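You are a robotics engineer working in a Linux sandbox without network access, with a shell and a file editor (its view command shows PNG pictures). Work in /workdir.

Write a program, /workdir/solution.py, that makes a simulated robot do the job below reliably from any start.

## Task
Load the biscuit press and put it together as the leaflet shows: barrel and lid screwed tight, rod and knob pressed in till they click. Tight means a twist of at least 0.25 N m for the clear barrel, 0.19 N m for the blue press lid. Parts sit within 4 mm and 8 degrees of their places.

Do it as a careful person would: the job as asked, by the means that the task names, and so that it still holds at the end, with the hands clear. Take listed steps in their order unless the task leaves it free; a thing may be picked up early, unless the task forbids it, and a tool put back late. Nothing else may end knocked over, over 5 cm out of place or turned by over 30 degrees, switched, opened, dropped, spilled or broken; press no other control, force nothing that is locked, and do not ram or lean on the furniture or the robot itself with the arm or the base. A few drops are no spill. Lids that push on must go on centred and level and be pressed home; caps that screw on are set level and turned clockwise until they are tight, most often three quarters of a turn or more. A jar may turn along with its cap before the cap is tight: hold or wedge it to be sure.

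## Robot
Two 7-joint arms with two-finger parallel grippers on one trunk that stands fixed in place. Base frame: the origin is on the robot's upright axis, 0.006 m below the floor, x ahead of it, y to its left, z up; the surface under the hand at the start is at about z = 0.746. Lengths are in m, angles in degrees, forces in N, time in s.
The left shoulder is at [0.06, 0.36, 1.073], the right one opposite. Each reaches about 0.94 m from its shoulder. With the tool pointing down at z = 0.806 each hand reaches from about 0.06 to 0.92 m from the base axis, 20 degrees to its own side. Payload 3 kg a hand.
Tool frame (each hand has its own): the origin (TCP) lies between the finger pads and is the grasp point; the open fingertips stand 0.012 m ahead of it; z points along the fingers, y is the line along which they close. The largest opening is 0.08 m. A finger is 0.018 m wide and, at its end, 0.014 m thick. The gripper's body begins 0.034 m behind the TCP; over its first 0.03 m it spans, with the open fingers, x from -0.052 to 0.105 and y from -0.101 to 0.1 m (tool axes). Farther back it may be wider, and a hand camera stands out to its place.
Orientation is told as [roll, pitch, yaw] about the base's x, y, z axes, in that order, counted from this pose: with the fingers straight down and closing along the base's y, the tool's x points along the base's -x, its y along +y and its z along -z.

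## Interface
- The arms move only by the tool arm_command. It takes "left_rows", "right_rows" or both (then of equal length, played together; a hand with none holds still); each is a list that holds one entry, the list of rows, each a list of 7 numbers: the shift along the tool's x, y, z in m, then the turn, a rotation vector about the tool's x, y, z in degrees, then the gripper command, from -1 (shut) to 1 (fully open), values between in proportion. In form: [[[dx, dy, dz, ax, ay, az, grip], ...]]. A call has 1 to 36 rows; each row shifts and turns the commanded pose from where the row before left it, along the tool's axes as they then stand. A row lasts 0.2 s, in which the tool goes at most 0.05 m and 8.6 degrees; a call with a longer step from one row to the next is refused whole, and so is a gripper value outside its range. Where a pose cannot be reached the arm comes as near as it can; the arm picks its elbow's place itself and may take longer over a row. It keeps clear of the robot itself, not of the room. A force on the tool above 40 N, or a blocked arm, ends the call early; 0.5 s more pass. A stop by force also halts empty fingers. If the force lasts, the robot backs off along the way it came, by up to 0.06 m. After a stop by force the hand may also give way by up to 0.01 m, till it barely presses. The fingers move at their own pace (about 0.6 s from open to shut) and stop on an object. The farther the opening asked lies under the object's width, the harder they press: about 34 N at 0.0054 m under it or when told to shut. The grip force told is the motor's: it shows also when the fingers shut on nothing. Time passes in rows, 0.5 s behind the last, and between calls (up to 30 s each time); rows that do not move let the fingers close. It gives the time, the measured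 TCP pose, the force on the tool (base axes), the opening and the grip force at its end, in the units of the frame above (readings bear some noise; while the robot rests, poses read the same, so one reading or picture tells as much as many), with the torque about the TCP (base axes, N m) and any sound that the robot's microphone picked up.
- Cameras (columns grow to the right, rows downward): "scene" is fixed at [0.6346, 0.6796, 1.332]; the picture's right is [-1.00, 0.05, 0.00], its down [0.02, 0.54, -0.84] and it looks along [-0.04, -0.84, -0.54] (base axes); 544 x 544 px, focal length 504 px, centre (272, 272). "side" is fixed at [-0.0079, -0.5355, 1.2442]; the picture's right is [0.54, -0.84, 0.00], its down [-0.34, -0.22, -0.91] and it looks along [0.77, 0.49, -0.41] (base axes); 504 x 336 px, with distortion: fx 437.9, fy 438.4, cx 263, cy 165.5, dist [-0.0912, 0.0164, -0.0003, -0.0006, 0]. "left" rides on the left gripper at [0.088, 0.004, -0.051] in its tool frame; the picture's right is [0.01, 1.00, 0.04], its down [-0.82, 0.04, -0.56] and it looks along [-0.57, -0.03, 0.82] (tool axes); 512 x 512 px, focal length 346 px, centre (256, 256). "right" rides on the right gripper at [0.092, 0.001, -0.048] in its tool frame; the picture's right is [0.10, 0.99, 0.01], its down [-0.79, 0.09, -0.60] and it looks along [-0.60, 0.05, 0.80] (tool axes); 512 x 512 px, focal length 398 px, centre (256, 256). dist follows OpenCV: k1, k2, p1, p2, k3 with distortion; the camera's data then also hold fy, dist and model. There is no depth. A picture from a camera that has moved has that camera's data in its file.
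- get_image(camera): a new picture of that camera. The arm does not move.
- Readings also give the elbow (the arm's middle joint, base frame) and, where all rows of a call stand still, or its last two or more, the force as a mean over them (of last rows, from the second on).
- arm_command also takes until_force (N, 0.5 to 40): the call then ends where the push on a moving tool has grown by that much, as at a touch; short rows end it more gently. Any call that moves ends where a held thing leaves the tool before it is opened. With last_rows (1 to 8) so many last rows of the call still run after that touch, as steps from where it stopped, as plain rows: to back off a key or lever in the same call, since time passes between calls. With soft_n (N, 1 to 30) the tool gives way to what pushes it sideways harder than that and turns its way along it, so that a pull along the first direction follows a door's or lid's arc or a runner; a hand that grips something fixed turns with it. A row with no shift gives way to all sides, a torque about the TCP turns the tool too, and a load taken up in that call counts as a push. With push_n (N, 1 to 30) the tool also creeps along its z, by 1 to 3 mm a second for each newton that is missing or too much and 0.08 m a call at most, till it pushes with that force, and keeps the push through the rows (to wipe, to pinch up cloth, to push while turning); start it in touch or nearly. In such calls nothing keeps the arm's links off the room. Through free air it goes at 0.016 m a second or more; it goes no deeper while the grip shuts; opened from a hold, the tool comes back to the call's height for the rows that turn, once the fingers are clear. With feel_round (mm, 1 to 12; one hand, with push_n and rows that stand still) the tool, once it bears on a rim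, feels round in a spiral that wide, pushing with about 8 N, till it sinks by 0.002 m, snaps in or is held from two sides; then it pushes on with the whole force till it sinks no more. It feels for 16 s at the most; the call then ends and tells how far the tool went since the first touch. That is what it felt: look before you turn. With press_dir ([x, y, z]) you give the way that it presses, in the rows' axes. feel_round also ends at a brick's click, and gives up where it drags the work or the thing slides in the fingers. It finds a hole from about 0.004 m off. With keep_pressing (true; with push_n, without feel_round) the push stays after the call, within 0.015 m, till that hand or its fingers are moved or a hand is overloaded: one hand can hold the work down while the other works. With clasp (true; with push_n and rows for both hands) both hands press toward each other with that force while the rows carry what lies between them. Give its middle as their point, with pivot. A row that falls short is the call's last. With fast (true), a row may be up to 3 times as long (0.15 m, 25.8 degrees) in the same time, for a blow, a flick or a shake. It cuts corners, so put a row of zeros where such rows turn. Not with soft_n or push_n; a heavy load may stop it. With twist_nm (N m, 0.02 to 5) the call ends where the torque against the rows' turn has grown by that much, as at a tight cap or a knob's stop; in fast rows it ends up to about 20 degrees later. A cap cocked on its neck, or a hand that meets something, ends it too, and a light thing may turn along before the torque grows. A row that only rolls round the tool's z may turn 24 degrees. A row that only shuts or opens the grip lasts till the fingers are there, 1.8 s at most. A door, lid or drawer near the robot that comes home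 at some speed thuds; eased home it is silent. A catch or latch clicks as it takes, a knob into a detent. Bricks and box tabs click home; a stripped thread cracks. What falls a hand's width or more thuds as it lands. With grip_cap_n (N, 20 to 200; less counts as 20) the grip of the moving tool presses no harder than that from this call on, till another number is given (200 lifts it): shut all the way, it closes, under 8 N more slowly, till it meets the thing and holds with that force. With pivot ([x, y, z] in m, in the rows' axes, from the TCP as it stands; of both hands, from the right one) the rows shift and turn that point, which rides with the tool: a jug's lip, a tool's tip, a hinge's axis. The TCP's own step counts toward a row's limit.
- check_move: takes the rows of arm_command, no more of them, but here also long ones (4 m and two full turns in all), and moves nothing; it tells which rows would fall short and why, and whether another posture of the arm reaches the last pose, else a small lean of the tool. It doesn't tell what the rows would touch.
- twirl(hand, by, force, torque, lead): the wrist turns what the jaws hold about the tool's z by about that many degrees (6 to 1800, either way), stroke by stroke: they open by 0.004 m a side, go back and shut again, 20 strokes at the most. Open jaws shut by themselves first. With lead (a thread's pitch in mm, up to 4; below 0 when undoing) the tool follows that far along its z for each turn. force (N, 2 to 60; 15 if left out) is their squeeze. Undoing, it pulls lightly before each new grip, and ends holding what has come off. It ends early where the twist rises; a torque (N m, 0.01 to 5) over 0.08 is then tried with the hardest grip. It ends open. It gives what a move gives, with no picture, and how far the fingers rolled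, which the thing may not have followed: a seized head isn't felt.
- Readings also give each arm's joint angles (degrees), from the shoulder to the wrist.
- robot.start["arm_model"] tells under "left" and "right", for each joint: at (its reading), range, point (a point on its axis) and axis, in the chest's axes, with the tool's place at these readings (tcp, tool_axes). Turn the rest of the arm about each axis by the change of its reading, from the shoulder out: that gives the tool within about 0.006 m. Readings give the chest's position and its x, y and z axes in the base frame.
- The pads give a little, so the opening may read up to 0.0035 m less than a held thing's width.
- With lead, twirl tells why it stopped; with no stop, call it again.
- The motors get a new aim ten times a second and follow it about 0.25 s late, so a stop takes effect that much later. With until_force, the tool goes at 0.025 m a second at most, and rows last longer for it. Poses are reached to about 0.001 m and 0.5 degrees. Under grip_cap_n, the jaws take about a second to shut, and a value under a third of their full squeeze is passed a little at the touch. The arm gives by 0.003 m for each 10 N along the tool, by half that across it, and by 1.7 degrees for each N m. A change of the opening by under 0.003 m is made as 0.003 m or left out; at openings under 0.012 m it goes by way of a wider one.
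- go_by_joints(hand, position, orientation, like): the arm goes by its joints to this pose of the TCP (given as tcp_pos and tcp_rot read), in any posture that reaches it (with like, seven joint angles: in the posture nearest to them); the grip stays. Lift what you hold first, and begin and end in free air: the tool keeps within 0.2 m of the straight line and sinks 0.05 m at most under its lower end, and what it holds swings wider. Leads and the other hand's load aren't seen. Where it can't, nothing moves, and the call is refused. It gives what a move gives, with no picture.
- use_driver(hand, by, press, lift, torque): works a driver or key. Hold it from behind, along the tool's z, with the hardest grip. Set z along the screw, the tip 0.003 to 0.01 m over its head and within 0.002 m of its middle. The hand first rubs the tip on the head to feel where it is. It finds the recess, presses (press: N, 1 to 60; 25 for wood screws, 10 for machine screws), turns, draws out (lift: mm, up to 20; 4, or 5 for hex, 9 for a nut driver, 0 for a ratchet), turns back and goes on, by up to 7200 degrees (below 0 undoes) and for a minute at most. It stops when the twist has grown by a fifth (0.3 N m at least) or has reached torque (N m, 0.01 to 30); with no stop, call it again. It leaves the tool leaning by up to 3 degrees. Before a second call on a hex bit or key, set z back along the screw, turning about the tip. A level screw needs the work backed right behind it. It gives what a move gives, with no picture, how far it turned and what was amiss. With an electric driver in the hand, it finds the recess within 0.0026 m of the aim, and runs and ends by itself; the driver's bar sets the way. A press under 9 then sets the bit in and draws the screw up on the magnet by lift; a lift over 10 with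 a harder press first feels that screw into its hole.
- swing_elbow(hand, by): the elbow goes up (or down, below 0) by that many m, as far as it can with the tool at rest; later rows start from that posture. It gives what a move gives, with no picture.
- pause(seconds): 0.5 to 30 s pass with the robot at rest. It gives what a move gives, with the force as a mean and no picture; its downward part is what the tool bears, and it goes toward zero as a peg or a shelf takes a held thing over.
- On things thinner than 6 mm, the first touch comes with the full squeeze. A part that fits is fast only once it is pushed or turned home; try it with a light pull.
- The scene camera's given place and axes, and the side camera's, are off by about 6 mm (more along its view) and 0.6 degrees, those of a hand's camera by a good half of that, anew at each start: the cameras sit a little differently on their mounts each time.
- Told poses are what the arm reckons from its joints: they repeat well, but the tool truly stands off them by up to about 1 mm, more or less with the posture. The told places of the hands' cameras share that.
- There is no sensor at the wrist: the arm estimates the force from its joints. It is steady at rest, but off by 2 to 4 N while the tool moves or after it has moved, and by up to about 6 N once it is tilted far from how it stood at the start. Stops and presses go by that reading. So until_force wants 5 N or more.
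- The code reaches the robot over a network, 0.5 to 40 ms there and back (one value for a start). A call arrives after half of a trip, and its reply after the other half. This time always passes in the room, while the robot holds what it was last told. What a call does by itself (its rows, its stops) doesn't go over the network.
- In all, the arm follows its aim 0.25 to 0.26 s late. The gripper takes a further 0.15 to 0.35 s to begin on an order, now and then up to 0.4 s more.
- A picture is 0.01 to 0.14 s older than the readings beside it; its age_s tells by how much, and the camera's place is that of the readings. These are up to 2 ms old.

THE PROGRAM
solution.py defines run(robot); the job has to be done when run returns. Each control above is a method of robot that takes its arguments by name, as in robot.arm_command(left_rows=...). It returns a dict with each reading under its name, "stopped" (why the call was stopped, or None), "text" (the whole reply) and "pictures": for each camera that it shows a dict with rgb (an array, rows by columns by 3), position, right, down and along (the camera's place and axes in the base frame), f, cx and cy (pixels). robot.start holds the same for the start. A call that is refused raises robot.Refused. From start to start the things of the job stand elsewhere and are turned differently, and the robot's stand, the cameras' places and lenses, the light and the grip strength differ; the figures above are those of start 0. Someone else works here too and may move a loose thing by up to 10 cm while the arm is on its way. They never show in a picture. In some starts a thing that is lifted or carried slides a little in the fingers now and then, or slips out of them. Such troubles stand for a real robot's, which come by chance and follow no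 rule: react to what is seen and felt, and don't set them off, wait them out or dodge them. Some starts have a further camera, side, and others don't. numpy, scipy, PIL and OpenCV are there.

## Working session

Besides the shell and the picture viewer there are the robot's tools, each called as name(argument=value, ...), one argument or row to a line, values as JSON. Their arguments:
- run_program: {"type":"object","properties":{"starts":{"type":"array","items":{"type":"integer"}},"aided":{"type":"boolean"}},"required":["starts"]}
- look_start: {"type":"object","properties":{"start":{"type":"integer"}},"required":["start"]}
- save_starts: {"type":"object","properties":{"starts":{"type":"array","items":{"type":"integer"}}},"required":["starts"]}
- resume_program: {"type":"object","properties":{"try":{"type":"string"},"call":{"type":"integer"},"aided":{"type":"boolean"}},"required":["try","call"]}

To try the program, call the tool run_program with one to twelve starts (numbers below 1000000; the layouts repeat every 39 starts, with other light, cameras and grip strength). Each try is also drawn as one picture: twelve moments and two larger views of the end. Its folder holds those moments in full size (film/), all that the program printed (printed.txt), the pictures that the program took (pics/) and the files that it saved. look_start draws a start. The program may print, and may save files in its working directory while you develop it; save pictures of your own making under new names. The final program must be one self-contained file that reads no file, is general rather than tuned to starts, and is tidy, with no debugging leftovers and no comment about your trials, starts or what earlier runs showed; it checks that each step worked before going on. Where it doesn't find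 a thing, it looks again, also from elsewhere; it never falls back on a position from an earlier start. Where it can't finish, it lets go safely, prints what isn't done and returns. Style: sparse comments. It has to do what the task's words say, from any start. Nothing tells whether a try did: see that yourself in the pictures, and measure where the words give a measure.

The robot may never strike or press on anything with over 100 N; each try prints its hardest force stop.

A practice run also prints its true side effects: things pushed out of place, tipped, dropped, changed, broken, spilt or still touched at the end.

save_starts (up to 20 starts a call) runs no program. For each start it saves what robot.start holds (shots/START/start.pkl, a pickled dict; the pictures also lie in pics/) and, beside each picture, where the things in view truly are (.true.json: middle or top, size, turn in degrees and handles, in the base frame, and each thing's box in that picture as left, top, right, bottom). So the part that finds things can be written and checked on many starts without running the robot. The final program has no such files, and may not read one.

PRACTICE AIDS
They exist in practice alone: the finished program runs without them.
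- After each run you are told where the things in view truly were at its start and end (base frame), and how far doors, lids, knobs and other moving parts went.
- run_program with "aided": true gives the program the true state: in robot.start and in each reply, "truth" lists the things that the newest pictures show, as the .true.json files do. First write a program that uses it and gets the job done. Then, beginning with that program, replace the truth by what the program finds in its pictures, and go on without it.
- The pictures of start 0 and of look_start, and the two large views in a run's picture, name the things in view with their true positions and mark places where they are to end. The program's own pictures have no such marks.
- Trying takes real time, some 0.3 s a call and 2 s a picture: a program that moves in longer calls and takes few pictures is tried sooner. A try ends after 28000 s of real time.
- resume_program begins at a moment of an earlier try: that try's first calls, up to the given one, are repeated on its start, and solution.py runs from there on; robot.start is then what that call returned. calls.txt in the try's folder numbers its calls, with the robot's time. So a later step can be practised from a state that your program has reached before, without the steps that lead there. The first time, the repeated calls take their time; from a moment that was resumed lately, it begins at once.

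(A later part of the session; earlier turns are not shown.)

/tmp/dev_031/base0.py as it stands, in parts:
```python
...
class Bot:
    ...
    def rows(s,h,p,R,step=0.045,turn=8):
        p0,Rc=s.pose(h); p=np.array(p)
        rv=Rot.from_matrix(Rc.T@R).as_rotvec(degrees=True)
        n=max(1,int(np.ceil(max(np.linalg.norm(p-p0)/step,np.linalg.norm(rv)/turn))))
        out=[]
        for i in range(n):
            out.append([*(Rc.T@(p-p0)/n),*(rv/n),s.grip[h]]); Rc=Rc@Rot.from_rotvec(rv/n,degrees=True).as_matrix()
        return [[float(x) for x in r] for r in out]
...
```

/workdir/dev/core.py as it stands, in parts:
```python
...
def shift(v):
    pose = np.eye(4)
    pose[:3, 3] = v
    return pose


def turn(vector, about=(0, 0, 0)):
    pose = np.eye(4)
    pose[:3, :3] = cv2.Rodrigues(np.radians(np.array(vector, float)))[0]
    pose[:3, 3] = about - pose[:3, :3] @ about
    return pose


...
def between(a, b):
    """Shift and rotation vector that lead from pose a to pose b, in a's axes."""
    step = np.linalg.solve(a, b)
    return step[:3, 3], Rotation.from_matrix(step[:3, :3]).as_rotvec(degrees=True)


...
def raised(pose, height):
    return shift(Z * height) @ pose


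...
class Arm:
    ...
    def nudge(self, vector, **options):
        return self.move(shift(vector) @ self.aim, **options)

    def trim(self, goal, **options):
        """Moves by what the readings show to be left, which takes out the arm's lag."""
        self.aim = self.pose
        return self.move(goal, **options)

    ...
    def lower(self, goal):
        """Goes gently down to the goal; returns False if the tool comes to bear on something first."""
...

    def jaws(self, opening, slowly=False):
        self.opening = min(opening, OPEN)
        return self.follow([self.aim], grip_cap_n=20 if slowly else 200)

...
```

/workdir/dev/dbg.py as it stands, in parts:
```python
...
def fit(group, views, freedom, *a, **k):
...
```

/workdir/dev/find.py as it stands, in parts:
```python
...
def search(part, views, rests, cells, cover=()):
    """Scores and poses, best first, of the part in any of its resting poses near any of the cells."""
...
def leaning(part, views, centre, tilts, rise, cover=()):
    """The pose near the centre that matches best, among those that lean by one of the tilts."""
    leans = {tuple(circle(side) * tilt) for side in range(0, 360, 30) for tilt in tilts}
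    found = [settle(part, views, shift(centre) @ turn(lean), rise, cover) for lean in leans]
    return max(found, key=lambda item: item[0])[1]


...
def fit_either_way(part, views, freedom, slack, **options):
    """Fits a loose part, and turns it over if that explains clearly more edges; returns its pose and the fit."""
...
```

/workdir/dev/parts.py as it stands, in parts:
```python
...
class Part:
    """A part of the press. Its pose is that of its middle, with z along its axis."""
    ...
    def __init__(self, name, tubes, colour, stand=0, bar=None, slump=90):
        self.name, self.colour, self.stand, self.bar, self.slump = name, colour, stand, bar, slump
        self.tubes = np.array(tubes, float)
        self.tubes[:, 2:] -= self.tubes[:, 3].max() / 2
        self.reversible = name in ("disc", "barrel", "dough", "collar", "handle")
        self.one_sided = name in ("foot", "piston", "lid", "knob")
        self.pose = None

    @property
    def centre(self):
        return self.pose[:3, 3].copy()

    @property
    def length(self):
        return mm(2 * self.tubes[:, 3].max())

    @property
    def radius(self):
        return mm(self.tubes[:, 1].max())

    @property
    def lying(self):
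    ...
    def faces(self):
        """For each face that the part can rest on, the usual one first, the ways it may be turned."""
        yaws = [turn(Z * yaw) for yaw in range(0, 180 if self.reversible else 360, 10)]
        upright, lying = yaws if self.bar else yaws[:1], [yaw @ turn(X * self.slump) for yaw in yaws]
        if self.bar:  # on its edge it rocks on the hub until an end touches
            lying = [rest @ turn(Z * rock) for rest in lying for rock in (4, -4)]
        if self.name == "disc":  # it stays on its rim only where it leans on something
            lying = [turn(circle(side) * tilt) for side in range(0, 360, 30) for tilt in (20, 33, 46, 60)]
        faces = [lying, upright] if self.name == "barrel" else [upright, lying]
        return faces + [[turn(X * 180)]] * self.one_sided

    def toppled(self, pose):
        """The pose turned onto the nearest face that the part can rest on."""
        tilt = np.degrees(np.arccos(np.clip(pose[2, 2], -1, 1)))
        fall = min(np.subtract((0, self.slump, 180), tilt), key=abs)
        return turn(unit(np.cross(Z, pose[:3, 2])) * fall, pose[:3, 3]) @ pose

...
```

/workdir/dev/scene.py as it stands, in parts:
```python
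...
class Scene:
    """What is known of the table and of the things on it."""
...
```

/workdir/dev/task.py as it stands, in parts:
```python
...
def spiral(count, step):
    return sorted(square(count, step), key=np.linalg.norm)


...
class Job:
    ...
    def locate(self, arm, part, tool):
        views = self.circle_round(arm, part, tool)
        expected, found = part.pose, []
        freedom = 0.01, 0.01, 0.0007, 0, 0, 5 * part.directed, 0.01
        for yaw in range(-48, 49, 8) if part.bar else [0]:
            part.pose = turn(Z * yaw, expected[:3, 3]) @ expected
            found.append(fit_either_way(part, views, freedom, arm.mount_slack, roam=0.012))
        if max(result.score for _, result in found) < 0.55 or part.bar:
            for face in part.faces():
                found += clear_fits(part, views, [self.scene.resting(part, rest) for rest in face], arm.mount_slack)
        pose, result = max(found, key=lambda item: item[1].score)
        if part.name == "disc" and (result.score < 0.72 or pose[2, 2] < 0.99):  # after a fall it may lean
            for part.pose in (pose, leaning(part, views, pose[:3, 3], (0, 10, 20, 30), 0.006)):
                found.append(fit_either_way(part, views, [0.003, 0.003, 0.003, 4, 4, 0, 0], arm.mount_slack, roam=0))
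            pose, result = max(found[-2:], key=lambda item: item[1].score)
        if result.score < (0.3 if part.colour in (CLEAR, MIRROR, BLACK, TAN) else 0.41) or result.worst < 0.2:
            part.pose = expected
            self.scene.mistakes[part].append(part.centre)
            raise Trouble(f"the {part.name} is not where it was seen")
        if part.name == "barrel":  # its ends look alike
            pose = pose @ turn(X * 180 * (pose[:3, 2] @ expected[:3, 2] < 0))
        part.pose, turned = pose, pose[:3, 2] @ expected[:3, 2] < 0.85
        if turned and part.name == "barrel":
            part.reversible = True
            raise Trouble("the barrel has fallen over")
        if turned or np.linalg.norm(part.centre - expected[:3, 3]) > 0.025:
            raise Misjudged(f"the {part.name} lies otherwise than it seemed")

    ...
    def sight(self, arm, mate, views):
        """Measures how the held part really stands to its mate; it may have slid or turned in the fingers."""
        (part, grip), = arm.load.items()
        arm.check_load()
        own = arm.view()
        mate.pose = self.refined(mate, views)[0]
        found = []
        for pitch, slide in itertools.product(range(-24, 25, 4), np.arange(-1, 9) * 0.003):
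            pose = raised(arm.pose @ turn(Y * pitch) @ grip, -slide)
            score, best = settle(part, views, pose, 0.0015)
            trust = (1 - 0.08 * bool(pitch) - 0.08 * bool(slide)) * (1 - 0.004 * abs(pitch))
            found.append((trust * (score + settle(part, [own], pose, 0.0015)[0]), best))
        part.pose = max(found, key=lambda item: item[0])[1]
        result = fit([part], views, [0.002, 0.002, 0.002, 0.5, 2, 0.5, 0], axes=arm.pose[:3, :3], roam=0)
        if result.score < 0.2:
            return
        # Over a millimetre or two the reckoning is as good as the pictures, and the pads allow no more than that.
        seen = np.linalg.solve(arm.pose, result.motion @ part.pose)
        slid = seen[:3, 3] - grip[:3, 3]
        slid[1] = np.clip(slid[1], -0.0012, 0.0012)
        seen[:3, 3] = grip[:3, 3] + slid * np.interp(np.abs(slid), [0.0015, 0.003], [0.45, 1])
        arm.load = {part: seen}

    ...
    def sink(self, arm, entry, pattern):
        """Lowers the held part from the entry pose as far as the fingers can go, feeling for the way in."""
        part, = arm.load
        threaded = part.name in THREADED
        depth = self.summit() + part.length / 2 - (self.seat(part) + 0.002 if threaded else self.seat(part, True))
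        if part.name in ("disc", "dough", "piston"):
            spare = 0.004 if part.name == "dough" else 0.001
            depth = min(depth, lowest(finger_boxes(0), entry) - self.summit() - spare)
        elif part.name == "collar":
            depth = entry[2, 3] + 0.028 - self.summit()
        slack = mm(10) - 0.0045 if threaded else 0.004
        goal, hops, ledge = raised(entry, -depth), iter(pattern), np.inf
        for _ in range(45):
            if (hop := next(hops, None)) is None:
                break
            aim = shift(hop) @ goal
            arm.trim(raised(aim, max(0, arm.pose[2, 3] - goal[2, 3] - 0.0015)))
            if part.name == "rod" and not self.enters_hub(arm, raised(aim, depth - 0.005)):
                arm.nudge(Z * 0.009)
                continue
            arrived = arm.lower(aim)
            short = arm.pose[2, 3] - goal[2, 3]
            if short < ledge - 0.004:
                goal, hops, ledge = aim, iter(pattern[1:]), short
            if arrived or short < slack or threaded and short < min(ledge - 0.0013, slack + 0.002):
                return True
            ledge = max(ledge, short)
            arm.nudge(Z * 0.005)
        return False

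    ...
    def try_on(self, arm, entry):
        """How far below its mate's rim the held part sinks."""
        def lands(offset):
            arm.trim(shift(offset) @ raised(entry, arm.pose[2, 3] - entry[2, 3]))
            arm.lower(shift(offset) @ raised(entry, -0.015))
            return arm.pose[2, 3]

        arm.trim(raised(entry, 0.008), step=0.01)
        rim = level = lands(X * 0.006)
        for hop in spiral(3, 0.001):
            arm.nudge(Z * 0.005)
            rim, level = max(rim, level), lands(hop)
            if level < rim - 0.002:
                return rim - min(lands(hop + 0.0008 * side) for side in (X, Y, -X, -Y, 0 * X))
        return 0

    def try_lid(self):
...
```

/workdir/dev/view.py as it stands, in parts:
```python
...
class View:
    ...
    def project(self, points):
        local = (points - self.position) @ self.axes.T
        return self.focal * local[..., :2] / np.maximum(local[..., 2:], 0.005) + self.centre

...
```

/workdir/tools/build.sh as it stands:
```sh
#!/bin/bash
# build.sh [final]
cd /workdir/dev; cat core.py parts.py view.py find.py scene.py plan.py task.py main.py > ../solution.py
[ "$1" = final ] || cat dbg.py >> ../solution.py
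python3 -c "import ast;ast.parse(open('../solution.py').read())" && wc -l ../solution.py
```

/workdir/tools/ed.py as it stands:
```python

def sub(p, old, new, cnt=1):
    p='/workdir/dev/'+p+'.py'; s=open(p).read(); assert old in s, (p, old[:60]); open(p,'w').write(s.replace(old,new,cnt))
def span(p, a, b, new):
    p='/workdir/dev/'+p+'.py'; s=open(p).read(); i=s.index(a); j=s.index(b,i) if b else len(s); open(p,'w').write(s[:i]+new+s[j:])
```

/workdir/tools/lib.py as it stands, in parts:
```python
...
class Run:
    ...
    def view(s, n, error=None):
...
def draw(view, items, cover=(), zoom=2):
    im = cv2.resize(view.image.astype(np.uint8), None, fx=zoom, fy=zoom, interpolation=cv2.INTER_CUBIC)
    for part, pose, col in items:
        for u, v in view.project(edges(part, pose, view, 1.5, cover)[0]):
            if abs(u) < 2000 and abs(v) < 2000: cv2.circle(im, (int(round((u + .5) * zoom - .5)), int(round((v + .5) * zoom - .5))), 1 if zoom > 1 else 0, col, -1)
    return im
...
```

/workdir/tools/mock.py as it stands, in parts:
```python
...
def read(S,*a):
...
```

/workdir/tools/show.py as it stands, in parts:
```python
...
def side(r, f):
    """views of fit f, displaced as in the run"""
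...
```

```bash
cd /workdir; cat > tools/sinks.py <<'E'
import glob,re,sys
name=sys.argv[1]; out=[]
for f in sorted(g for a in sys.argv[2:] for g in glob.glob(f'/workdir/runs/{a}/trace.txt')):
    L=open(f).read(); e=re.search(r'END t \d+ k (\S+) table (\S+)',L)
    for m in re.finditer(r'SIGHT %s shift (\[.*?\]) turn (\[.*?\])(?: relerr (\[.*?\]) blind (\[.*?\]) tilt (\d+))?\n((?:(?!SIGHT).*\n)*?) > sink.*\n((?:  \. \d+ (?:sink|lower|gripping).*\n|   side.*\n|  fit enters.*\n)*)(.*)'%name,L):
        z=lambda l: float(re.search(r'\[\S+ \S+ (\S+)\]',l)[1])
        tr=[l for l in m[6].split('\n') if 'insert/trim' in l]; rows=[l for l in m[7].split('\n') if ' lower/' in l]
        if not tr or not rows: continue
        out.append((e and e[1][:4] or '?',f.split('/')[-2].replace('start',''),'hops',m[7].count('sink/trim'),'d%.1f'%(z(tr[-1])-4.7-z(rows[-1])),'turn',m[2].split()[1],'tilt',m[5],m[3],m[8].split()[2][:7]))
for o in sorted(out): print(*o)
E
python3 tools/sinks.py barrel '07*' '09*'
```

```text
0.92 070_184 hops 4 d2.2 turn -0.5 tilt 0 [-0.2 1.0 -0.4] release
0.92 070_190 hops 4 d2.6 turn 0.2 tilt 0 [-0.3 -1.1 -0.1] release
0.92 070_194 hops 1 d3.0 turn -0.4 tilt 0 [-0.5 -0.7 -0.0] release
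0.92 096_220 hops 9 d-0.2 turn -1.1 tilt 0 [-0.3 0.2 0.2] go/trav
0.92 096_220 hops 25 d0.3 turn -0.4 tilt 2 [-0.3 1.1 -0.9] release
0.92 096_223 hops 1 d1.5 turn -0.6 tilt 0 [0.4 -0.3 -0.8] release
0.92 096_225 hops 1 d2.9 turn -0.2 tilt 0 [-0.4 0.1 0.7] release
0.93 075_200 hops 2 d4.0 turn 0.5 tilt 0 [-0.4 0.0 -0.5] release
0.93 075_207 hops 1 d2.8 turn -0.1 tilt 0 [-2.0 -1.2 -0.1] release
0.93 094_218 hops 1 d3.4 turn 0.1 tilt 0 [-0.0 0.8 0.3] release
0.93 096_221 hops 4 d4.2 turn -1.1 tilt 0 [-1.5 -1.2 0.4] release
0.93 096_229 hops 7 d2.5 turn 0.0 tilt 0 [0.7 0.1 0.2] release
0.95 070_192 hops 2 d4.2 turn -0.4 tilt 0 [-1.6 -0.2 -0.1] release
0.95 070_197 hops 1 d3.1 turn -1.0 tilt 0 [-0.2 0.3 -0.2] release
0.95 077_5013 hops 1 d3.3 turn 0.2 tilt 0 [-1.3 -1.0 -0.4] release
0.95 096_222 hops 1 d3.5 turn -0.0 tilt 0 [-0.2 0.3 0.2] release
0.96 075_206 hops 1 d3.0 turn -0.1 tilt 0 [0.4 -0.3 0.5] release
0.97 094_217 hops 2 d2.7 turn -1.0 tilt 0 [-1.7 0.8 -0.4] release
0.98 070_191 hops 1 d3.5 turn 0.8 tilt 1 [-0.6 0.4 0.9] release
0.98 075_205 hops 1 d2.6 turn 0.5 tilt 0 [0.2 0.1 0.4] release
0.99 075_201 hops 1 d3.6 turn 0.4 tilt 0 [0.4 -0.9 -0.0] release
0.99 094_209 hops 1 d2.9 turn -0.7 tilt 0 [0.3 -0.7 -0.3] release
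1.00 070_193 hops 8 d2.3 turn 0.1 tilt 180 [-0.5 1.2 -0.5] release
1.01 070_198 hops 3 d3.0 turn 0.2 tilt 0 [-0.2 -0.1 -0.3] release
1.01 094_211 hops 1 d2.6 turn -0.7 tilt 0 [-1.1 -0.7 -0.2] release
1.01 096_226 hops 2 d3.5 turn 1.0 tilt 0 [1.6 -0.8 0.8] release
1.02 070_195 hops 7 d2.8 turn 0.6 tilt 0 [-0.9 -0.9 -0.2] release
1.02 070_195 hops 9 d-1.2 turn 0.5 tilt 0 [-1.5 -1.6 0.3] go/trav
1.02 075_208 hops 4 d4.4 turn 0.0 tilt 1 [-0.4 -1.3 0.3] release
1.03 075_199 hops 1 d2.1 turn -0.6 tilt 0 [0.9 -0.1 -0.2] release
1.03 075_202 hops 1 d3.0 turn 0.1 tilt 0 [0.4 -0.1 0.7] release
1.03 094_214 hops 1 d2.6 turn -0.8 tilt 0 [0.5 -0.4 -0.2] release
1.03 094_215 hops 4 d4.6 turn -0.4 tilt 0 [-0.6 1.1 0.7] release
1.04 094_213 hops 2 d3.6 turn -0.2 tilt 0 [-0.0 0.0 0.7] release
1.04 096_224 hops 2 d1.6 turn -0.9 tilt 1 [-1.0 1.7 0.4] release
1.05 070_196 hops 1 d4.0 turn 0.1 tilt 0 [1.0 0.6 0.1] release
1.05 075_204 hops 4 d1.3 turn -0.5 tilt 0 [-0.5 -0.1 -0.3] release
1.05 077_5010 hops 1 d3.8 turn 0.0 tilt 0 [0.6 -1.0 0.1] release
1.05 077_5016 hops 1 d3.3 turn -0.2 tilt 0 [0.3 0.0 -0.2] release
1.05 094_210 hops 1 d2.6 turn -0.0 tilt 0 [0.0 0.5 0.2] release
1.05 094_212 hops 2 d4.2 turn -0.9 tilt 1 [-1.0 0.0 0.2] release
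1.06 075_203 hops 1 d4.4 turn -0.4 tilt 0 [-0.5 0.5 -0.7] release
1.06 096_219 hops 1 d3.4 turn -0.3 tilt None None release
1.07 096_227 hops 1 d2.5 turn 0.2 tilt 0 [-0.7 0.0 -0.0] release
1.07 096_228 hops 1 d4.5 turn -0.4 tilt 1 [-0.3 -1.0 0.1] release
```

```bash
cd /workdir; sed -n 320,346p runs/096_start220/trace.txt | grep -v squeeze | cut -c1-170; cat > /tmp/a.py <<'E'
exec(open('/workdir/tools/lib.py').read())
r=Run('096_start220'); s=Scene(); b=s.parts['barrel']; f=s.parts['foot']; rows=[]
for ft in r.fits:
    if ft['who']=='sight' and 'barrel' in ft['group']:
        vs=[r.view(n) for n in ft['views']]; e=vs[0].e; Part.scale=e['k']; print(ft['views'], e['T']['barrel'], e['T']['foot']['centre'])
        pose=ft['result'][0]@ft['group']['barrel']; row=[]
        for v in vs:
            im=draw(v,[],zoom=2); u,w=(v.project(pose[:3,3]-Z*0.03)*2).astype(int)
            row.append(np.pad(im,((300,300),(300,300),(0,0)))[w+50:w+550,u+160:u+440])
        rows.append(np.hstack(row))
Image.fromarray(np.hstack(rows)).save('/tmp/a.png')
E
python3 -W ignore /tmp/a.py | cut -c1-400
```

```text
  . 405 lower/nudge r 1 549 [481.3 1.3 850.4] [-0 1 75] F [1 -0 -2] Tz -0.04 0.26 w 44.4 27.8  
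  . 406 sink/nudge r 1 549 [481.2 1.3 855.5] [0 1 75] F [0 -1 -3] Tz -0.21 0.26 w 44.4 27.4  
  . 407 go/travel l 17 554 [538.7 165.3 880.8] [-0 -22 -108] F [-1 -1 4] Tz 0.28 -0.06 oz 855.5 w 79.6 0.0  [-4 15 21 133 28 38 -114]
  . 408 caught/nudge r 1 554 [480.9 1.5 859.1] [0 1 75] F [-1 0 -3] Tz 0.0 0.27 w 44.4 28.3  
   side 410 [-0.0 0.6 -0.7] 0.60
  . 411 lower/trim r 5 557 [481.0 1.0 850.0] [0 1 75] F [2 -1 -1] Tz -0.04 0.27 w 44.4 27.7 !! {'stopped': 'stopped in row 5 (right hand):'} 
  . 412 insert/trim r 4 558 [480.7 1.3 879.8] [0 1 75] F [1 0 -4] Tz 0.02 0.25 w 44.4 28.3  
  . 413 go/travel r 1 559 [480.6 0.3 881.0] [-0 1 75] F [-0 1 -4] Tz 0.04 0.26 w 44.4 28.5  [18 19 22 126 -13 38 -25]
  . 414 go/travel l 6 561 [659.0 119.9 910.9] [0 -22 -145] F [-4 1 1] Tz 0.33 -0.08 oz 880.8 w 79.6 0.1  [0 36 20 92 6 67 -130]
  . 417 go/travel l 6 563 [538.8 165.7 890.9] [-0 -22 -108] F [-2 -1 1] Tz 0.19 -0.23 oz 880.4 w 79.6 0.1  [-5 13 22 133 28 39 -113]
  . 420 go/travel l 14 568 [434.2 135.4 901.2] [0 -16 -70] F [-3 -1 3] Tz 0.28 -0.06 oz 880.4 w 79.6 0.1  [1 -4 32 155 37 19 -71]
  fit fit_press foot [416, 419, 422] moved [0.3 0.3 0.0] rot 0.0 err [0.0 -0.2 0.7] tilt 0  score 0.67 0.66
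   side 416 [0.0 0.6 -0.7] 0.60
   side 419 [-0.0 0.2 -0.6] 0.65
   side 422 [0.0 0.5 -0.8] 0.64
  fit refined foot [416, 419, 422] moved [-0.0 -0.0 -0.0] rot 0.0 err [0.0 -0.2 0.6] tilt 0  score 0.66 0.66
  fit sight barrel [416, 419, 422] moved [0.6 0.1 0.2] rot -0.3 err [1.0 1.0 0.0] tilt 2  score 0.56 0.56
  SIGHT barrel shift [-0.5 -0.0 0.2] turn [0.1 -0.4 0.0] relerr [-0.3 1.1 -0.9] blind [0.2 1.1 -1.2] tilt 2
  . 428 park/travel l 13 584 [422.6 434.6 1087.7] [0 25 0] F [-2 0 -0] Tz 0.06 -0.17 oz 880.3 w 79.6 0.1  [-31 -17 20 131 0 89 -13]
  . 429 JOINTS l 585 [-31 -17 20 131 0 89 -13] [-6 -16 -3 131 -5 90 -8] 
  . 430 insert/trim r 3 586 [480.5 1.6 857.8] [0 1 75] F [-0 1 -2] Tz 0.13 0.36 w 44.4 28.7  
  . 431 insert/trim r 1 587 [480.7 1.8 854.2] [0 2 75] F [-0 0 -1] Tz 0.02 0.32 w 44.4 28.2  
 > sink 431 right  
  . 432 sink/trim r 1 588 [480.6 1.6 852.3] [0 1 75] F [1 -1 -1] Tz 0.01 0.33 w 44.4 28.0  
[347, 350, 353] {'name': 'clear barrel', 'centre': [0.48, 0.0, 0.841], 'size': [0.045, 0.045, 0.093], 'yaw': 136.0, 'tilt': 0, 'foot_top_z': [0.795, 0.888], 'call': 347} [0.48, 0.0, 0.754]
[416, 419, 422] {'name': 'clear barrel', 'centre': [0.48, -0.001, 0.843], 'size': [0.045, 0.045, 0.093], 'yaw': 136.0, 'tilt': 2, 'foot_top_z': [0.795, 0.89], 'call': 416} [0.48, 0.0, 0.754]
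```

View /tmp/a.png

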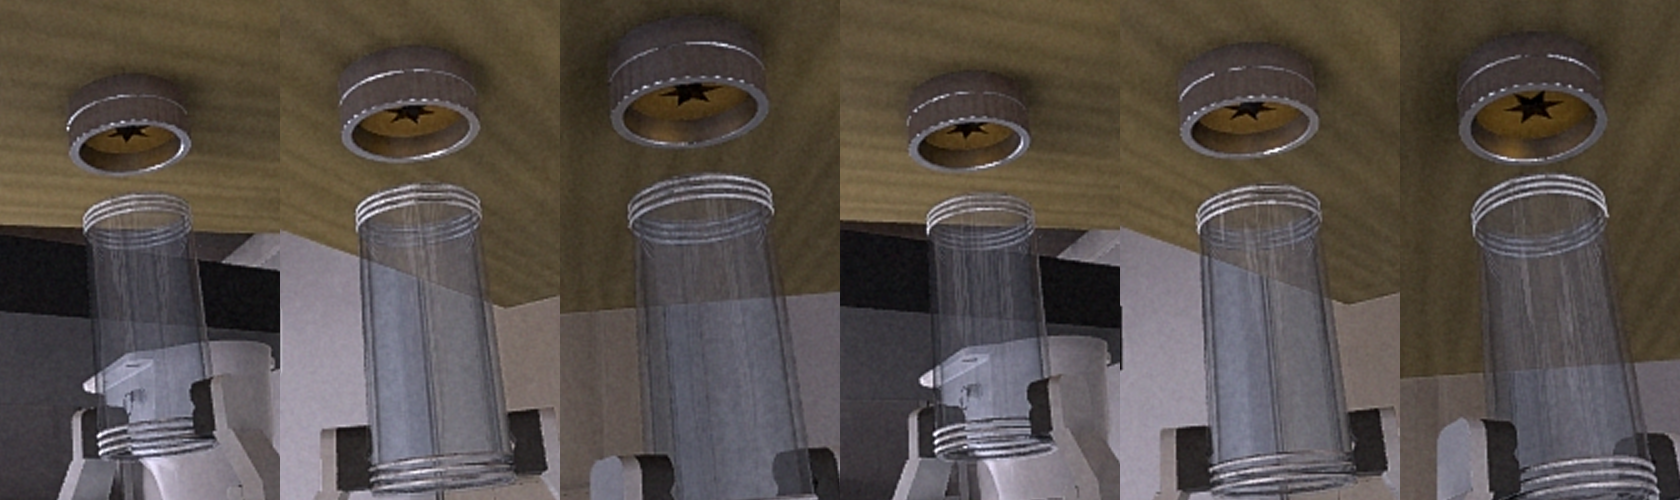

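```bash
cd /workdir; python3 - <<'E'
import glob,re,collections,numpy as np
D=collections.defaultdict(list)
for f in sorted(glob.glob('runs/0[5679]*/trace.txt')):
    for m in re.finditer(r'SIGHT (\w+) shift \[(.*?)\] turn \[(.*?)\] relerr \[(.*?)\] blind \[(.*?)\] tilt (\d+)',open(f).read()):
        v=[np.array(x.split(),float) for x in m.groups()[1:5]]; t=int(m[6]); D[m[1]].append((min(t,180-t),abs(v[1][1]),*v[2][:2],*v[3][:2]))
for k,v in D.items():
    v=np.array(v); s=k+': '
    for t in (0,1,2,3): 
        w=v[v[:,0]==t] if t<3 else v[v[:,0]>=3]
        if len(w): s+=f' t{t}: n{len(w)} est {w[:,1].mean():.1f} max {w[:,1].max():.1f};'
    w=v[v[:,0]<2]; print(s,'rms rel',np.sqrt((w[:,2:4]**2).mean(0)).round(2),'blind',np.sqrt((w[:,4:6]**2).mean(0)).round(2))
E
for p in lid piston rod collar handle knob; do python3 tools/sinks.py $p '07*' '09*' | awk -v p=$p '{h=h" "$4} END{print p, h}'; done
```

```text
disc:  t0: n68 est 0.6 max 2.9; t1: n13 est 0.8 max 3.3; t2: n1 est 1.6 max 1.6; t3: n1 est 4.4 max 4.4; rms rel [0.61 0.74] blind [0.75 0.95]
rod:  t0: n71 est 0.2 max 1.0; t1: n1 est 0.1 max 0.1; rms rel [0.83 0.87] blind [1.39 1.08]
lid:  t0: n113 est 0.3 max 1.2; t1: n18 est 0.5 max 1.1; t2: n2 est 1.4 max 1.9; t3: n5 est 1.8 max 3.9; rms rel [0.57 0.55] blind [0.9  0.74]
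barrel:  t0: n63 est 0.4 max 1.1; t1: n12 est 0.5 max 0.9; t2: n1 est 0.4 max 0.4; rms rel [0.81 0.71] blind [0.86 0.89]
dough:  t0: n61 est 0.9 max 2.8; t1: n4 est 0.6 max 1.3; t3: n1 est 2.3 max 2.3; rms rel [1.09 1.1 ] blind [1.09 1.02]
piston:  t0: n63 est 1.4 max 3.8; t1: n6 est 1.2 max 2.3; rms rel [0.83 0.65] blind [1.03 0.82]
collar:  t0: n63 est 0.5 max 1.5; t1: n2 est 0.6 max 0.8; rms rel [0.53 0.58] blind [0.68 0.78]
handle:  t0: n50 est 0.5 max 3.8; t1: n13 est 0.9 max 4.4; t3: n1 est 0.1 max 0.1; rms rel [0.64 0.78] blind [0.77 0.51]
knob:  t0: n55 est 3.2 max 23.1; t1: n8 est 5.0 max 22.5; t2: n1 est 0.6 max 0.6; t3: n3 est 15.4 max 23.2; rms rel [0.95 0.63] blind [1.   0.82]
lid  4 7 4 5 1 2 9 1 1 10 1 1 2 5 1 2 1 1 3 4 3 7 2 2 1 2 1 4 1 1 1 3 2 2 1 2 1 3 1 2 1 1 5 8 3 6 1 11 14 1 2 5 9 2 4 1 1 1 3 1 1 4 6 1 2 2 2 1 4 2 4 1 3 1 1 1 2 1 2 1 9 1 3 1 1 1 1
piston  1 1 1 1 1 1 1 1 1 1 1 1 1 1 1 1 1 1 1 1 1 1 1 1 1 1 1 1 1 1 1 1 1 1 1 1 1 1 1 1 1 1
rod  1 1 1 1 1 1 1 1 1 1 1 1 1 1 1 1 1 1 1 1 1 1 1 1 1 1 1 1 1 1 1 1 1 1 1 1 1 1 1 1 1 1
collar  1 1 1 1 1 1 2 2 1 1 1 1 1 4 1 1 1 1 1 1 3 1 1 1 1 1 1 4 1 1 1 1 1 1 1 1 1 1 1 1
handle  1 1 1 1 1 1 1 1 2 1 1 2 1 1 1 1 1 1 1 1 1 1 1 1 1 1 1 1 1 1 2 1 1 1 1 1 2 1 1
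knob  1 1 1 1 1 9 4 3 1 1 1 1 1 1 3 9 1 1 1 1 1 1 1 1 1 1 1 1 1 1 1 1 1 1 1 1 1 1 2 1 1
```

```bash
cd /workdir; grep -H "SIGHT" runs/0[2-9]*/trace.txt | awk '{t=$NF; if (t>90) t=180-t; if ($(NF-1)=="tilt" && t>=3) print}' | sed 's/runs\///; s/\/trace.txt://; s/start//' | cut -c1-150; echo; grep -H "SIGHT" runs/0[5-9]*/trace.txt | tr -d '[]' | awk '{if ($5*$5+$6*$6+$7*$7>6.5 || $10*$10>25) print}' | sed 's/runs\///; s/\/trace.txt://; s/start//' | cut -c1-130
```

```text
044_138  SIGHT knob shift [1.2 -0.0 0.7] turn [-0.0 -10.2 0.0] relerr [-0.7 -0.5 -0.2] blind [-1.8 -0.5 -0.8] tilt 6
046_146  SIGHT knob shift [1.9 0.0 1.0] turn [-0.0 -10.1 0.0] relerr [-0.9 0.4 -0.5] blind [-2.8 0.4 -1.5] tilt 6
046_151  SIGHT handle shift [-0.3 0.3 -0.0] turn [-0.1 3.6 0.0] relerr [1.4 1.0 -1.0] blind [1.7 0.7 -0.9] tilt 7
047_153  SIGHT dough shift [-7.0 0.2 -18.9] turn [0.0 11.7 -0.0] relerr [-2.0 -0.1 4.3] blind [5.0 -0.3 23.2] tilt 8
053_154  SIGHT lid shift [-1.8 -0.2 -2.3] turn [-0.0 0.7 -0.0] relerr [0.1 -0.0 2.0] blind [2.0 0.2 4.3] tilt 177
053_154  SIGHT lid shift [0.2 0.1 -4.6] turn [0.1 1.6 0.1] relerr [0.2 -0.2 1.5] blind [-0.0 -0.3 6.1] tilt 177
057_159  SIGHT disc shift [-3.3 -0.5 0.1] turn [-0.0 -4.4 -0.0] relerr [0.4 -0.2 1.3] blind [3.7 0.3 1.2] tilt 5
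059_169  SIGHT dough shift [-2.5 -0.4 -19.1] turn [-0.0 2.3 0.0] relerr [-1.4 -0.6 1.0] blind [1.1 -0.3 20.2] tilt 3
059_171  SIGHT lid shift [-1.0 0.2 -5.7] turn [-0.1 -3.9 -0.1] relerr [0.2 -0.1 0.8] blind [1.2 -0.3 6.5] tilt 5
063_183  SIGHT knob shift [-3.6 0.3 2.6] turn [0.0 23.2 0.0] relerr [-2.9 -0.3 1.4] blind [0.8 -0.7 -1.2] tilt 22
070_192  SIGHT lid shift [-3.2 -0.3 -6.1] turn [-0.1 -2.6 -0.1] relerr [-0.5 0.6 0.3] blind [2.7 0.9 6.4] tilt 3
070_198  SIGHT lid shift [-0.5 -0.5 -15.9] turn [-0.8 -0.0 -0.7] relerr [0.2 0.4 0.8] blind [0.8 0.9 16.7] tilt 3
075_206  SIGHT knob shift [2.0 0.4 -0.2] turn [0.0 -1.2 0.0] relerr [-0.4 -0.2 0.1] blind [-2.4 -0.6 0.3] tilt 11
096_219  SIGHT handle shift [-0.7 0.5 1.0] turn [-0.2 -0.1 -0.0] relerr [0.5 1.9 0.3] blind [1.2 1.4 -0.7] tilt 4
096_225  SIGHT knob shift [-2.8 0.4 1.8] turn [0.0 21.7 0.0] relerr [-0.7 -0.5 1.1] blind [2.1 -0.9 -0.7] tilt 22

053_154  SIGHT lid shift -1.8 -0.2 -2.3 turn -0.0 0.7 -0.0 relerr 0.1 -0.0 2.0 blind 2.0 0.2 4.3 tilt 177
053_154  SIGHT lid shift 0.2 0.1 -4.6 turn 0.1 1.6 0.1 relerr 0.2 -0.2 1.5 blind -0.0 -0.3 6.1 tilt 177
053_158  SIGHT dough shift -1.2 -0.6 -13.6 turn -0.1 -0.5 -0.0 relerr 1.2 -0.9 5.3 blind 2.4 -0.3 18.9 tilt 0
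053_158  SIGHT knob shift 0.5 0.5 -0.5 turn -0.0 -6.0 -0.0 relerr -0.1 -1.8 2.0 blind -0.6 -2.3 2.4 tilt 0
053_162  SIGHT dough shift -0.6 -0.3 -19.3 turn 0.2 -0.5 0.0 relerr -0.2 0.6 4.8 blind 0.4 1.0 24.1 tilt 0
057_159  SIGHT disc shift -2.9 0.5 -0.3 turn -0.0 -1.6 -0.0 relerr 0.3 1.3 0.5 blind 3.2 0.8 0.8 tilt 2
057_159  SIGHT disc shift -3.3 -0.5 0.1 turn -0.0 -4.4 -0.0 relerr 0.4 -0.2 1.3 blind 3.7 0.3 1.2 tilt 5
059_166  SIGHT dough shift 2.6 -0.5 -25.8 turn -0.0 0.7 0.0 relerr -1.6 3.6 4.6 blind -4.2 4.1 30.4 tilt 0
059_167  SIGHT dough shift -0.4 -0.2 -18.7 turn 0.0 -0.8 0.0 relerr -0.8 0.0 3.8 blind -0.4 0.3 22.5 tilt 0
059_168  SIGHT lid shift -1.4 0.3 -3.2 turn 0.0 -1.9 0.0 relerr -0.7 0.2 0.5 blind 0.7 -0.0 3.8 tilt 2
059_168  SIGHT dough shift 0.1 -0.2 -14.6 turn -0.2 -0.9 -0.0 relerr -0.9 -0.8 3.6 blind -1.0 -0.6 18.1 tilt 0
059_169  SIGHT dough shift -2.5 -0.4 -19.1 turn -0.0 2.3 0.0 relerr -1.4 -0.6 1.0 blind 1.1 -0.3 20.2 tilt 3
059_170  SIGHT dough shift -0.5 -0.3 -22.2 turn -0.1 -0.7 -0.0 relerr -0.8 -0.8 2.2 blind -0.2 -0.5 24.5 tilt 0
059_171  SIGHT dough shift -0.3 0.6 -19.8 turn 0.1 0.0 -0.0 relerr 1.2 1.2 7.2 blind 1.5 0.6 27.0 tilt 0
059_171  SIGHT lid shift -1.0 0.2 -5.7 turn -0.1 -3.9 -0.1 relerr 0.2 -0.1 0.8 blind 1.2 -0.3 6.5 tilt 5
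062_172  SIGHT dough shift -0.2 0.5 -4.1 turn -0.1 1.7 0.0 relerr -1.0 -1.0 -0.9 blind -0.8 -1.5 3.2 tilt 0
062_172  SIGHT piston shift 2.3 -0.2 2.5 turn -0.0 0.6 0.0 relerr 0.5 1.5 0.7 blind -1.8 1.7 -1.7 tilt 0
062_173  SIGHT dough shift -0.3 -0.6 -21.0 turn -0.2 0.1 -0.0 relerr 0.1 -0.1 9.3 blind 0.5 0.5 30.3 tilt 0
062_174  SIGHT dough shift 0.4 0.4 -13.7 turn 0.1 0.1 -0.0 relerr -0.9 1.9 7.4 blind -1.3 1.6 21.2 tilt 0
062_175  SIGHT dough shift -0.1 0.5 -12.7 turn -0.0 -0.9 -0.0 relerr -0.1 1.2 0.3 blind -0.0 0.7 13.1 tilt 0
062_175  SIGHT knob shift 0.1 -0.5 0.3 turn -0.0 -6.2 -0.0 relerr -0.4 0.5 0.7 blind -0.5 1.0 0.4 tilt 0
062_176  SIGHT dough shift 0.1 -0.3 -22.4 turn -0.1 -0.6 -0.0 relerr -0.0 -0.4 4.2 blind -0.1 -0.1 26.6 tilt 0
062_176  SIGHT knob shift 0.1 -0.4 0.5 turn -0.0 -5.8 -0.0 relerr 0.2 0.3 0.2 blind 0.1 0.6 -0.2 tilt 0
062_178  SIGHT dough shift 1.1 0.3 -4.9 turn 0.0 -0.5 -0.0 relerr -0.1 0.6 0.9 blind -1.2 0.3 5.8 tilt 0
062_179  SIGHT dough shift 0.0 -0.5 -4.8 turn 0.0 -1.2 0.0 relerr -2.9 -0.8 -0.8 blind -3.0 -0.3 4.1 tilt 0
063_180  SIGHT dough shift -0.2 0.4 -23.1 turn -0.1 0.0 0.0 relerr -0.3 0.5 2.2 blind -0.1 0.1 25.3 tilt 1
063_182  SIGHT dough shift -0.9 -0.1 -19.1 turn 0.1 -0.5 0.0 relerr -0.7 0.4 3.4 blind 0.2 0.4 22.5 tilt 1
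063_182  SIGHT knob shift -0.4 -0.3 -0.3 turn 0.0 -8.3 0.0 relerr -0.8 -0.9 0.4 blind -0.4 -0.6 0.8 tilt 0
063_183  SIGHT disc shift 0.4 0.2 -3.7 turn 0.0 0.1 -0.0 relerr -0.3 0.7 0.4 blind -0.7 0.5 4.1 tilt 0
063_183  SIGHT dough shift -0.3 -0.4 -17.0 turn -0.1 -1.5 -0.0 relerr -0.7 0.3 3.3 blind -0.5 0.7 20.3 tilt 0
063_183  SIGHT knob shift 2.2 -0.3 -1.1 turn 0.0 -23.1 0.0 relerr 1.5 -0.4 -0.6 blind -0.7 -0.1 0.5 tilt 0
063_183  SIGHT knob shift -3.6 0.3 2.6 turn 0.0 23.2 0.0 relerr -2.9 -0.3 1.4 blind 0.8 -0.7 -1.2 tilt 22
063_184  SIGHT lid shift -2.7 0.3 -2.0 turn -0.0 -1.1 -0.0 relerr -0.4 -1.1 -0.9 blind 2.4 -1.5 1.1 tilt 1
063_184  SIGHT dough shift 1.5 -0.5 -15.9 turn 0.0 0.4 -0.0 relerr 0.4 2.9 3.6 blind -1.1 3.5 19.5 tilt 1
063_184  SIGHT piston shift 3.6 0.0 1.4 turn -0.1 1.8 0.0 relerr 2.1 0.4 0.4 blind -1.6 0.3 -1.0 tilt 0
063_185  SIGHT knob shift -0.5 -0.5 0.2 turn 0.0 -6.2 0.0 relerr -0.6 0.5 0.2 blind -0.1 1.0 -0.0 tilt 0
063_186  SIGHT dough shift 0.1 -0.3 -19.5 turn 0.1 -1.2 0.0 relerr -0.5 0.0 4.5 blind -0.6 0.3 24.0 tilt 0
063_187  SIGHT dough shift -3.0 0.5 1.0 turn 0.0 -0.7 0.0 relerr -1.5 -0.4 0.4 blind 1.5 -0.9 -0.7 tilt 0
063_187  SIGHT knob shift -0.6 0.2 0.7 turn -0.0 -5.7 -0.0 relerr -0.1 -0.3 0.3 blind 0.5 -0.5 -0.4 tilt 0
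063_188  SIGHT rod shift -4.8 0.5 -0.3 turn 0.1 0.2 -0.0 relerr 5.3 -1.2 -85.3 blind 10.2 -1.7 -85.0 tilt 0
063_189  SIGHT collar shift 0.0 -0.4 -3.6 turn -0.0 -0.4 0.0 relerr 0.4 0.7 0.7 blind 0.3 1.1 4.3 tilt 0
063_189  SIGHT knob shift 2.6 -0.4 0.1 turn 0.0 -6.0 0.0 relerr -0.7 0.5 0.0 blind -3.2 0.9 -0.1 tilt 1
070_184  SIGHT lid shift -3.2 -0.1 0.8 turn -0.0 0.3 -0.0 relerr -0.5 -0.2 1.1 blind 2.7 -0.1 0.3 tilt 1
070_184  SIGHT knob shift 0.3 -0.1 -0.4 turn -0.0 -11.1 -0.0 relerr -1.8 0.2 0.2 blind -2.1 0.4 0.5 tilt 0
070_192  SIGHT barrel shift -3.1 0.2 0.7 turn 0.1 -0.4 0.0 relerr -1.6 -0.2 -0.1 blind 1.5 -0.3 -0.8 tilt 0
070_192  SIGHT lid shift -3.2 -0.3 -6.1 turn -0.1 -2.6 -0.1 relerr -0.5 0.6 0.3 blind 2.7 0.9 6.4 tilt 3
070_194  SIGHT knob shift 0.4 0.2 0.0 turn -0.0 -6.7 -0.0 relerr -0.1 -0.3 0.1 blind -0.5 -0.5 0.0 tilt 0
070_195  SIGHT dough shift 0.2 -0.5 -3.7 turn -0.2 1.3 0.0 relerr 0.1 -1.2 1.6 blind -0.1 -0.6 5.3 tilt 0
070_196  SIGHT knob shift 0.1 -0.5 0.2 turn 0.0 -6.9 0.0 relerr 0.2 0.2 0.3 blind 0.1 0.8 0.0 tilt 0
070_198  SIGHT lid shift -0.5 -0.5 -15.9 turn -0.8 -0.0 -0.7 relerr 0.2 0.4 0.8 blind 0.8 0.9 16.7 tilt 3
075_199  SIGHT dough shift -3.8 0.1 0.4 turn -0.0 -1.2 -0.0 relerr -3.0 0.1 -1.3 blind 0.7 0.0 -1.8 tilt 0
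075_201  SIGHT dough shift -1.9 -0.1 -4.2 turn 0.1 -0.9 0.0 relerr -1.6 -1.5 0.6 blind 0.3 -1.3 4.8 tilt 0
075_202  SIGHT dough shift 0.1 -0.6 -6.8 turn -0.1 -0.6 -0.0 relerr 0.7 -0.7 2.9 blind 0.5 -0.1 9.7 tilt 0
075_206  SIGHT knob shift -1.8 0.1 0.7 turn -0.0 11.0 -0.0 relerr -1.6 -0.5 0.5 blind 0.2 -0.7 -0.2 tilt 0
075_207  SIGHT knob shift 0.4 0.5 0.0 turn 0.0 7.6 -0.0 relerr -0.6 0.8 0.6 blind -0.9 0.2 0.6 tilt 0
094_210  SIGHT knob shift 1.8 -0.2 -0.9 turn 0.0 6.7 -0.0 relerr 0.4 0.1 1.3 blind -1.4 0.3 2.2 tilt 1
094_212  SIGHT handle shift -0.2 -0.6 -7.2 turn -0.1 -0.6 -0.0 relerr 0.8 -0.7 -0.7 blind 1.0 -0.1 6.5 tilt 1
094_217  SIGHT lid shift -3.1 -0.5 -0.6 turn -0.1 -0.8 -0.1 relerr 0.3 0.4 0.5 blind 3.4 1.0 1.1 tilt 1
094_217  SIGHT collar shift -0.1 0.1 -3.6 turn 0.0 -0.4 0.0 relerr -0.2 0.2 0.3 blind -0.0 0.2 3.9 tilt 0
096_222  SIGHT knob shift 0.0 -0.1 0.6 turn -0.0 -6.7 -0.0 relerr -0.3 0.3 0.5 blind -0.3 0.4 -0.0 tilt 0
096_224  SIGHT knob shift -0.4 -0.4 0.4 turn 0.0 -6.3 0.0 relerr -0.0 -0.4 -0.3 blind 0.3 -0.0 -0.7 tilt 0
096_225  SIGHT knob shift 3.5 -0.4 -0.6 turn -0.0 -22.5 -0.0 relerr 3.6 0.4 1.0 blind 0.1 0.9 1.6 tilt 1
096_225  SIGHT knob shift -2.8 0.4 1.8 turn 0.0 21.7 0.0 relerr -0.7 -0.5 1.1 blind 2.1 -0.9 -0.7 tilt 22
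096_226  SIGHT dough shift -0.8 -0.5 -4.3 turn -0.1 -0.7 -0.0 relerr 0.2 -0.4 0.8 blind 1.0 0.2 5.0 tilt 0
096_228  SIGHT knob shift 0.5 0.1 0.4 turn 0.0 -5.5 0.0 relerr -0.1 -0.4 1.0 blind -0.6 -0.5 0.7 tilt 0
```

```bash
cd /workdir; cat > /tmp/e.py <<'E'
exec(open('/workdir/tools/ed.py').read())
sub('parts','''        faces = [lying, upright] if self.name == "barrel" else [upright, lying]
        return faces + [[turn(X * 180)]] * self.one_sided
''','''        if self.name == "barrel":
            return [lying, upright, [yaw @ turn(X * tilt) for yaw in yaws for tilt in (68, 77, 103, 112)]]
        return [upright, lying] + [[turn(X * 180)]] * self.one_sided
''')
sub('parts','''    @property
    def directed(self):''','''    @property
    def propped(self):
        return np.linalg.norm(between(self.pose, self.toppled(self.pose))[1]) > 6

    @property
    def directed(self):''')
sub('find','''    found = []
    for part.pose in [part.pose @ turn(X * 180)]''','''    found, freedom = [], np.maximum(freedom, part.propped * np.array([0, 0, 0.003, 4, 4, 0, 0]))
    for part.pose in [part.pose @ turn(X * 180)]''')
span('task','        if part.name == "disc" and (result.score < 0.72','        if result.score < (0.3 if','''        if part.name == "disc" and result.score < 0.72 and pose[2, 2] > 0.9:  # it may have slid off its stand
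            part.pose = leaning(part, views, pose[:3, 3], (0, 10, 20, 30), 0.006)
            pose, result = fit_either_way(part, views, [0.003, 0.003, 0.003, 4, 4, 0, 0], arm.mount_slack, roam=0)
''')
sub('task','''        found = []
        for pitch, slide in itertools.product(range(-24, 25, 4), np.arange(-1, 9) * 0.003):
''','''        found = []
        swings = part.name in ("disc", "dough", "rod", "lid", "handle")  # the others stay square between the pads
        for pitch, slide in itertools.product(range(-12, 13, 4) if swings else [0], np.arange(-1, 9) * 0.003):
''')
sub('task','''        result = fit([part], views, [0.002, 0.002, 0.002, 0.5, 2, 0.5, 0], axes=arm.pose[:3, :3], roam=0)
''','''        freedom = 0.002, 0.002, 0.002, 0.5 * swings, 2 * swings, 0.5 * swings, 0
        result = fit([part], views, freedom, axes=arm.pose[:3, :3], roam=0)
''')
sub('core','''    def jaws(self, opening, slowly=False):''','''    def land(self, goal):
        """Goes level to over the goal and then down toward it; returns the height reached."""
        self.trim(raised(goal, self.pose[2, 3] - goal[2, 3]))
        self.lower(goal)
        return self.pose[2, 3]

    def wiggle(self, goal):
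        """Works a held part that has only just entered further down; returns the height reached."""
        return min(self.land(shift(0.0008 * side) @ goal) for side in (X, Y, -X, -Y, 0 * X))

    def jaws(self, opening, slowly=False):''')
sub('task','''            if arrived or short < slack or threaded and short < min(ledge - 0.0013, slack + 0.002):
                return True
''','''            if arrived or short < slack:
                return True
            if threaded and short < min(ledge - 0.0013, slack + 0.002):
                arm.wiggle(aim)
                return True
''')
span('task','        def lands(offset):','        return 0\n','''        goal = raised(entry, -0.015)
        arm.trim(raised(entry, 0.008), step=0.01)
        rim = level = arm.land(shift(X * 0.006) @ goal)
        for hop in spiral(3, 0.001):
            arm.nudge(Z * 0.005)
            rim, level = max(rim, level), arm.land(shift(hop) @ goal)
            if level < rim - 0.002:
                return rim - arm.wiggle(shift(hop) @ goal)
''')
E
python3 /tmp/e.py; grep -n "STEP\|FAILED\|spot barrel\|locate barrel" runs/096_start220/trace.txt | sed -n 8,18p | cut -c1-160; grep -n "FAILED" -B7 runs/096_start229/trace.txt runs/096_start226/trace.txt -h | cut -c1-170; grep -h "FAILED.*collar" -B5 runs/096_start219/trace.txt | cut -c1-170
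```

```text
482:FAILED 568 screw in the barrel Trouble('the barrel is not in its place') ['fit_barrel', 'add', 'check']
522:   spot barrel [485 45 765] z0.0 0 score 0.21 rival 0.13 err [3 0 -16] tilt 112
524:STEP 677 screw in the barrel
529:  fit locate barrel [680, 683] moved [-4.3 -2.0 7.0] rot -0.8 err [-2.1 -2.0 -8.9] tilt 112 grow -3.2% score 0.14 0.08
536:FAILED 683 screw in the barrel Trouble('the barrel is not where it was seen') ['fit_barrel', 'try_lid', 'take', 'pick', 'locate']
578:   spot barrel [473 40 765] z0.0 0 score 0.18 rival 0.18 err [-9 -5 -16] tilt 112
580:STEP 794 screw in the barrel
585:  fit locate barrel [797, 800] moved [-2.2 3.0 8.4] rot -0.1 err [-4.8 -3.2 -7.6] tilt 112 grow -3.5% score 0.15 0.10
590:FAILED 800 screw in the barrel Trouble('the barrel is not where it was seen') ['fit_barrel', 'try_lid', 'take', 'pick', 'locate']
630:   spot barrel False False 0 score 0.13 rival 0.12 err [0.482, 0.045, 0.781] tilt 112
632:STEP 909 screw in the barrel
75-  . 136 calibrate/circle_round r 6 166 [479.5 0.5 910.6] [0 -0 -0] F [1 -1 1] Tz 0.09 0.04 oz 1093.2 w 80.1 0.2  
76-  . 139 go/travel r 12 170 [478.7 0.3 811.1] [0 0 60] F [1 -1 2] Tz 0.0 0.25 oz 1093.3 w 80.1 0.1  [37 26 3 126 -3 28 -17]
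77-  . 142 calibrate/circle_round r 6 172 [478.6 0.3 810.6] [0 0 -30] F [0 -1 1] Tz -0.05 0.22 oz 1093.3 w 80.1 0.1  
78-  . 145 go/travel r 18 177 [478.9 -0.4 811.2] [0 0 80] F [0 0 0] Tz 0.0 0.17 oz 1093.2 w 80.1 0.0  [33 26 7 126 -7 28 -35]
79-  . 148 calibrate/circle_round r 6 180 [479.0 0.1 810.8] [0 0 170] F [1 -1 1] Tz -0.04 0.15 oz 1093.2 w 80.1 0.2  
80-  fit calibrate foot [144, 147, 150] moved [0.4 1.4 0.0] rot 0.0 err [-45.2 74.5 0.4] tilt 0 grow -0.9% mount [-0.4 2.1 6.9] [0.05 0.27 -0.05] score 0.29 0.00
81-  fit calibrate foot [144, 147, 150] moved [0.4 1.4 0.0] rot 0.0 err [-45.2 74.5 0.4] tilt 0 grow -0.9% mount [-0.3 2.1 6.8] [0.05 0.26 -0.05] score 0.29 0.00
82:FAILED 150 stand the foot Trouble('the foot is not where it was put') ['stand_foot', 'calibrate']
--
174-  . 255 reach/trim r 6 352 [485.0 -114.8 764.4] [-0 0 30] F [-1 -0 1] Tz -0.17 -0.18 w 73.5 0.1  
175-  . 256 grip/jaws r 1 353 [485.3 -115.3 764.6] [-0 0 30] F [-1 -0 0] Tz -0.04 -0.22 w 61.5 0.0  
176-  . 257 grip/jaws r 1 354 [485.2 -115.3 764.6] [-0 0 30] F [-1 -0 0] Tz -0.06 -0.21 w 0.0 20.1  
177-  . 258 pick/jaws r 1 356 [485.3 -115.3 764.6] [-0 0 30] F [-1 -0 0] Tz -0.04 -0.22 w 73.1 0.1  
178-  . 259 rearrange/pick r 1 356 [485.3 -115.4 792.9] [-0 0 30] F [-1 2 -1] Tz -0.3 -0.07 w 73.1 0.1  
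179- < pick 259 TROUBLE the fingers missed the lid
180- < try_lid 259 TROUBLE the fingers missed the lid
181:FAILED 259 screw in the barrel Trouble('the fingers missed the lid') ['fit_barrel', 'try_lid', 'take', 'rearrange', 'pick']
 > pick 1124 collar  
  . 1125 go/travel l 12 1567 [491.2 157.4 803.6] [0 0 -60] F [-1 -1 0] Tz -0.01 0.11 w 80.1 0.0  [3 21 20 140 -20 21 -21]
  . 1128 locate/circle_round l 6 1569 [491.5 157.5 803.4] [-0 -0 30] F [1 -3 -2] Tz -0.13 0.08 w 80.1 0.0  
  fit locate collar [1127, 1130] moved [-8.4 -11.6 0.0] rot 0.0 err [-38.9 -103.4 0.1] tilt 0 grow 0.1% score 0.00 0.00
 < pick 1130 TROUBLE the collar is not where it was seen
FAILED 1130 slip on the collar Trouble('the collar is not where it was seen') ['add', 'put_in', 'insert', 'take', 'pick', 'locate']
```

```bash
cd /workdir; bash tools/build.sh; echo "096_start220 568 recover only 1" > resume.txt; awk 'length>120' dev/{core,parts,view,find,scene,plan,task,main}.py | wc -l
```

```text
2311 ../solution.py
0
```

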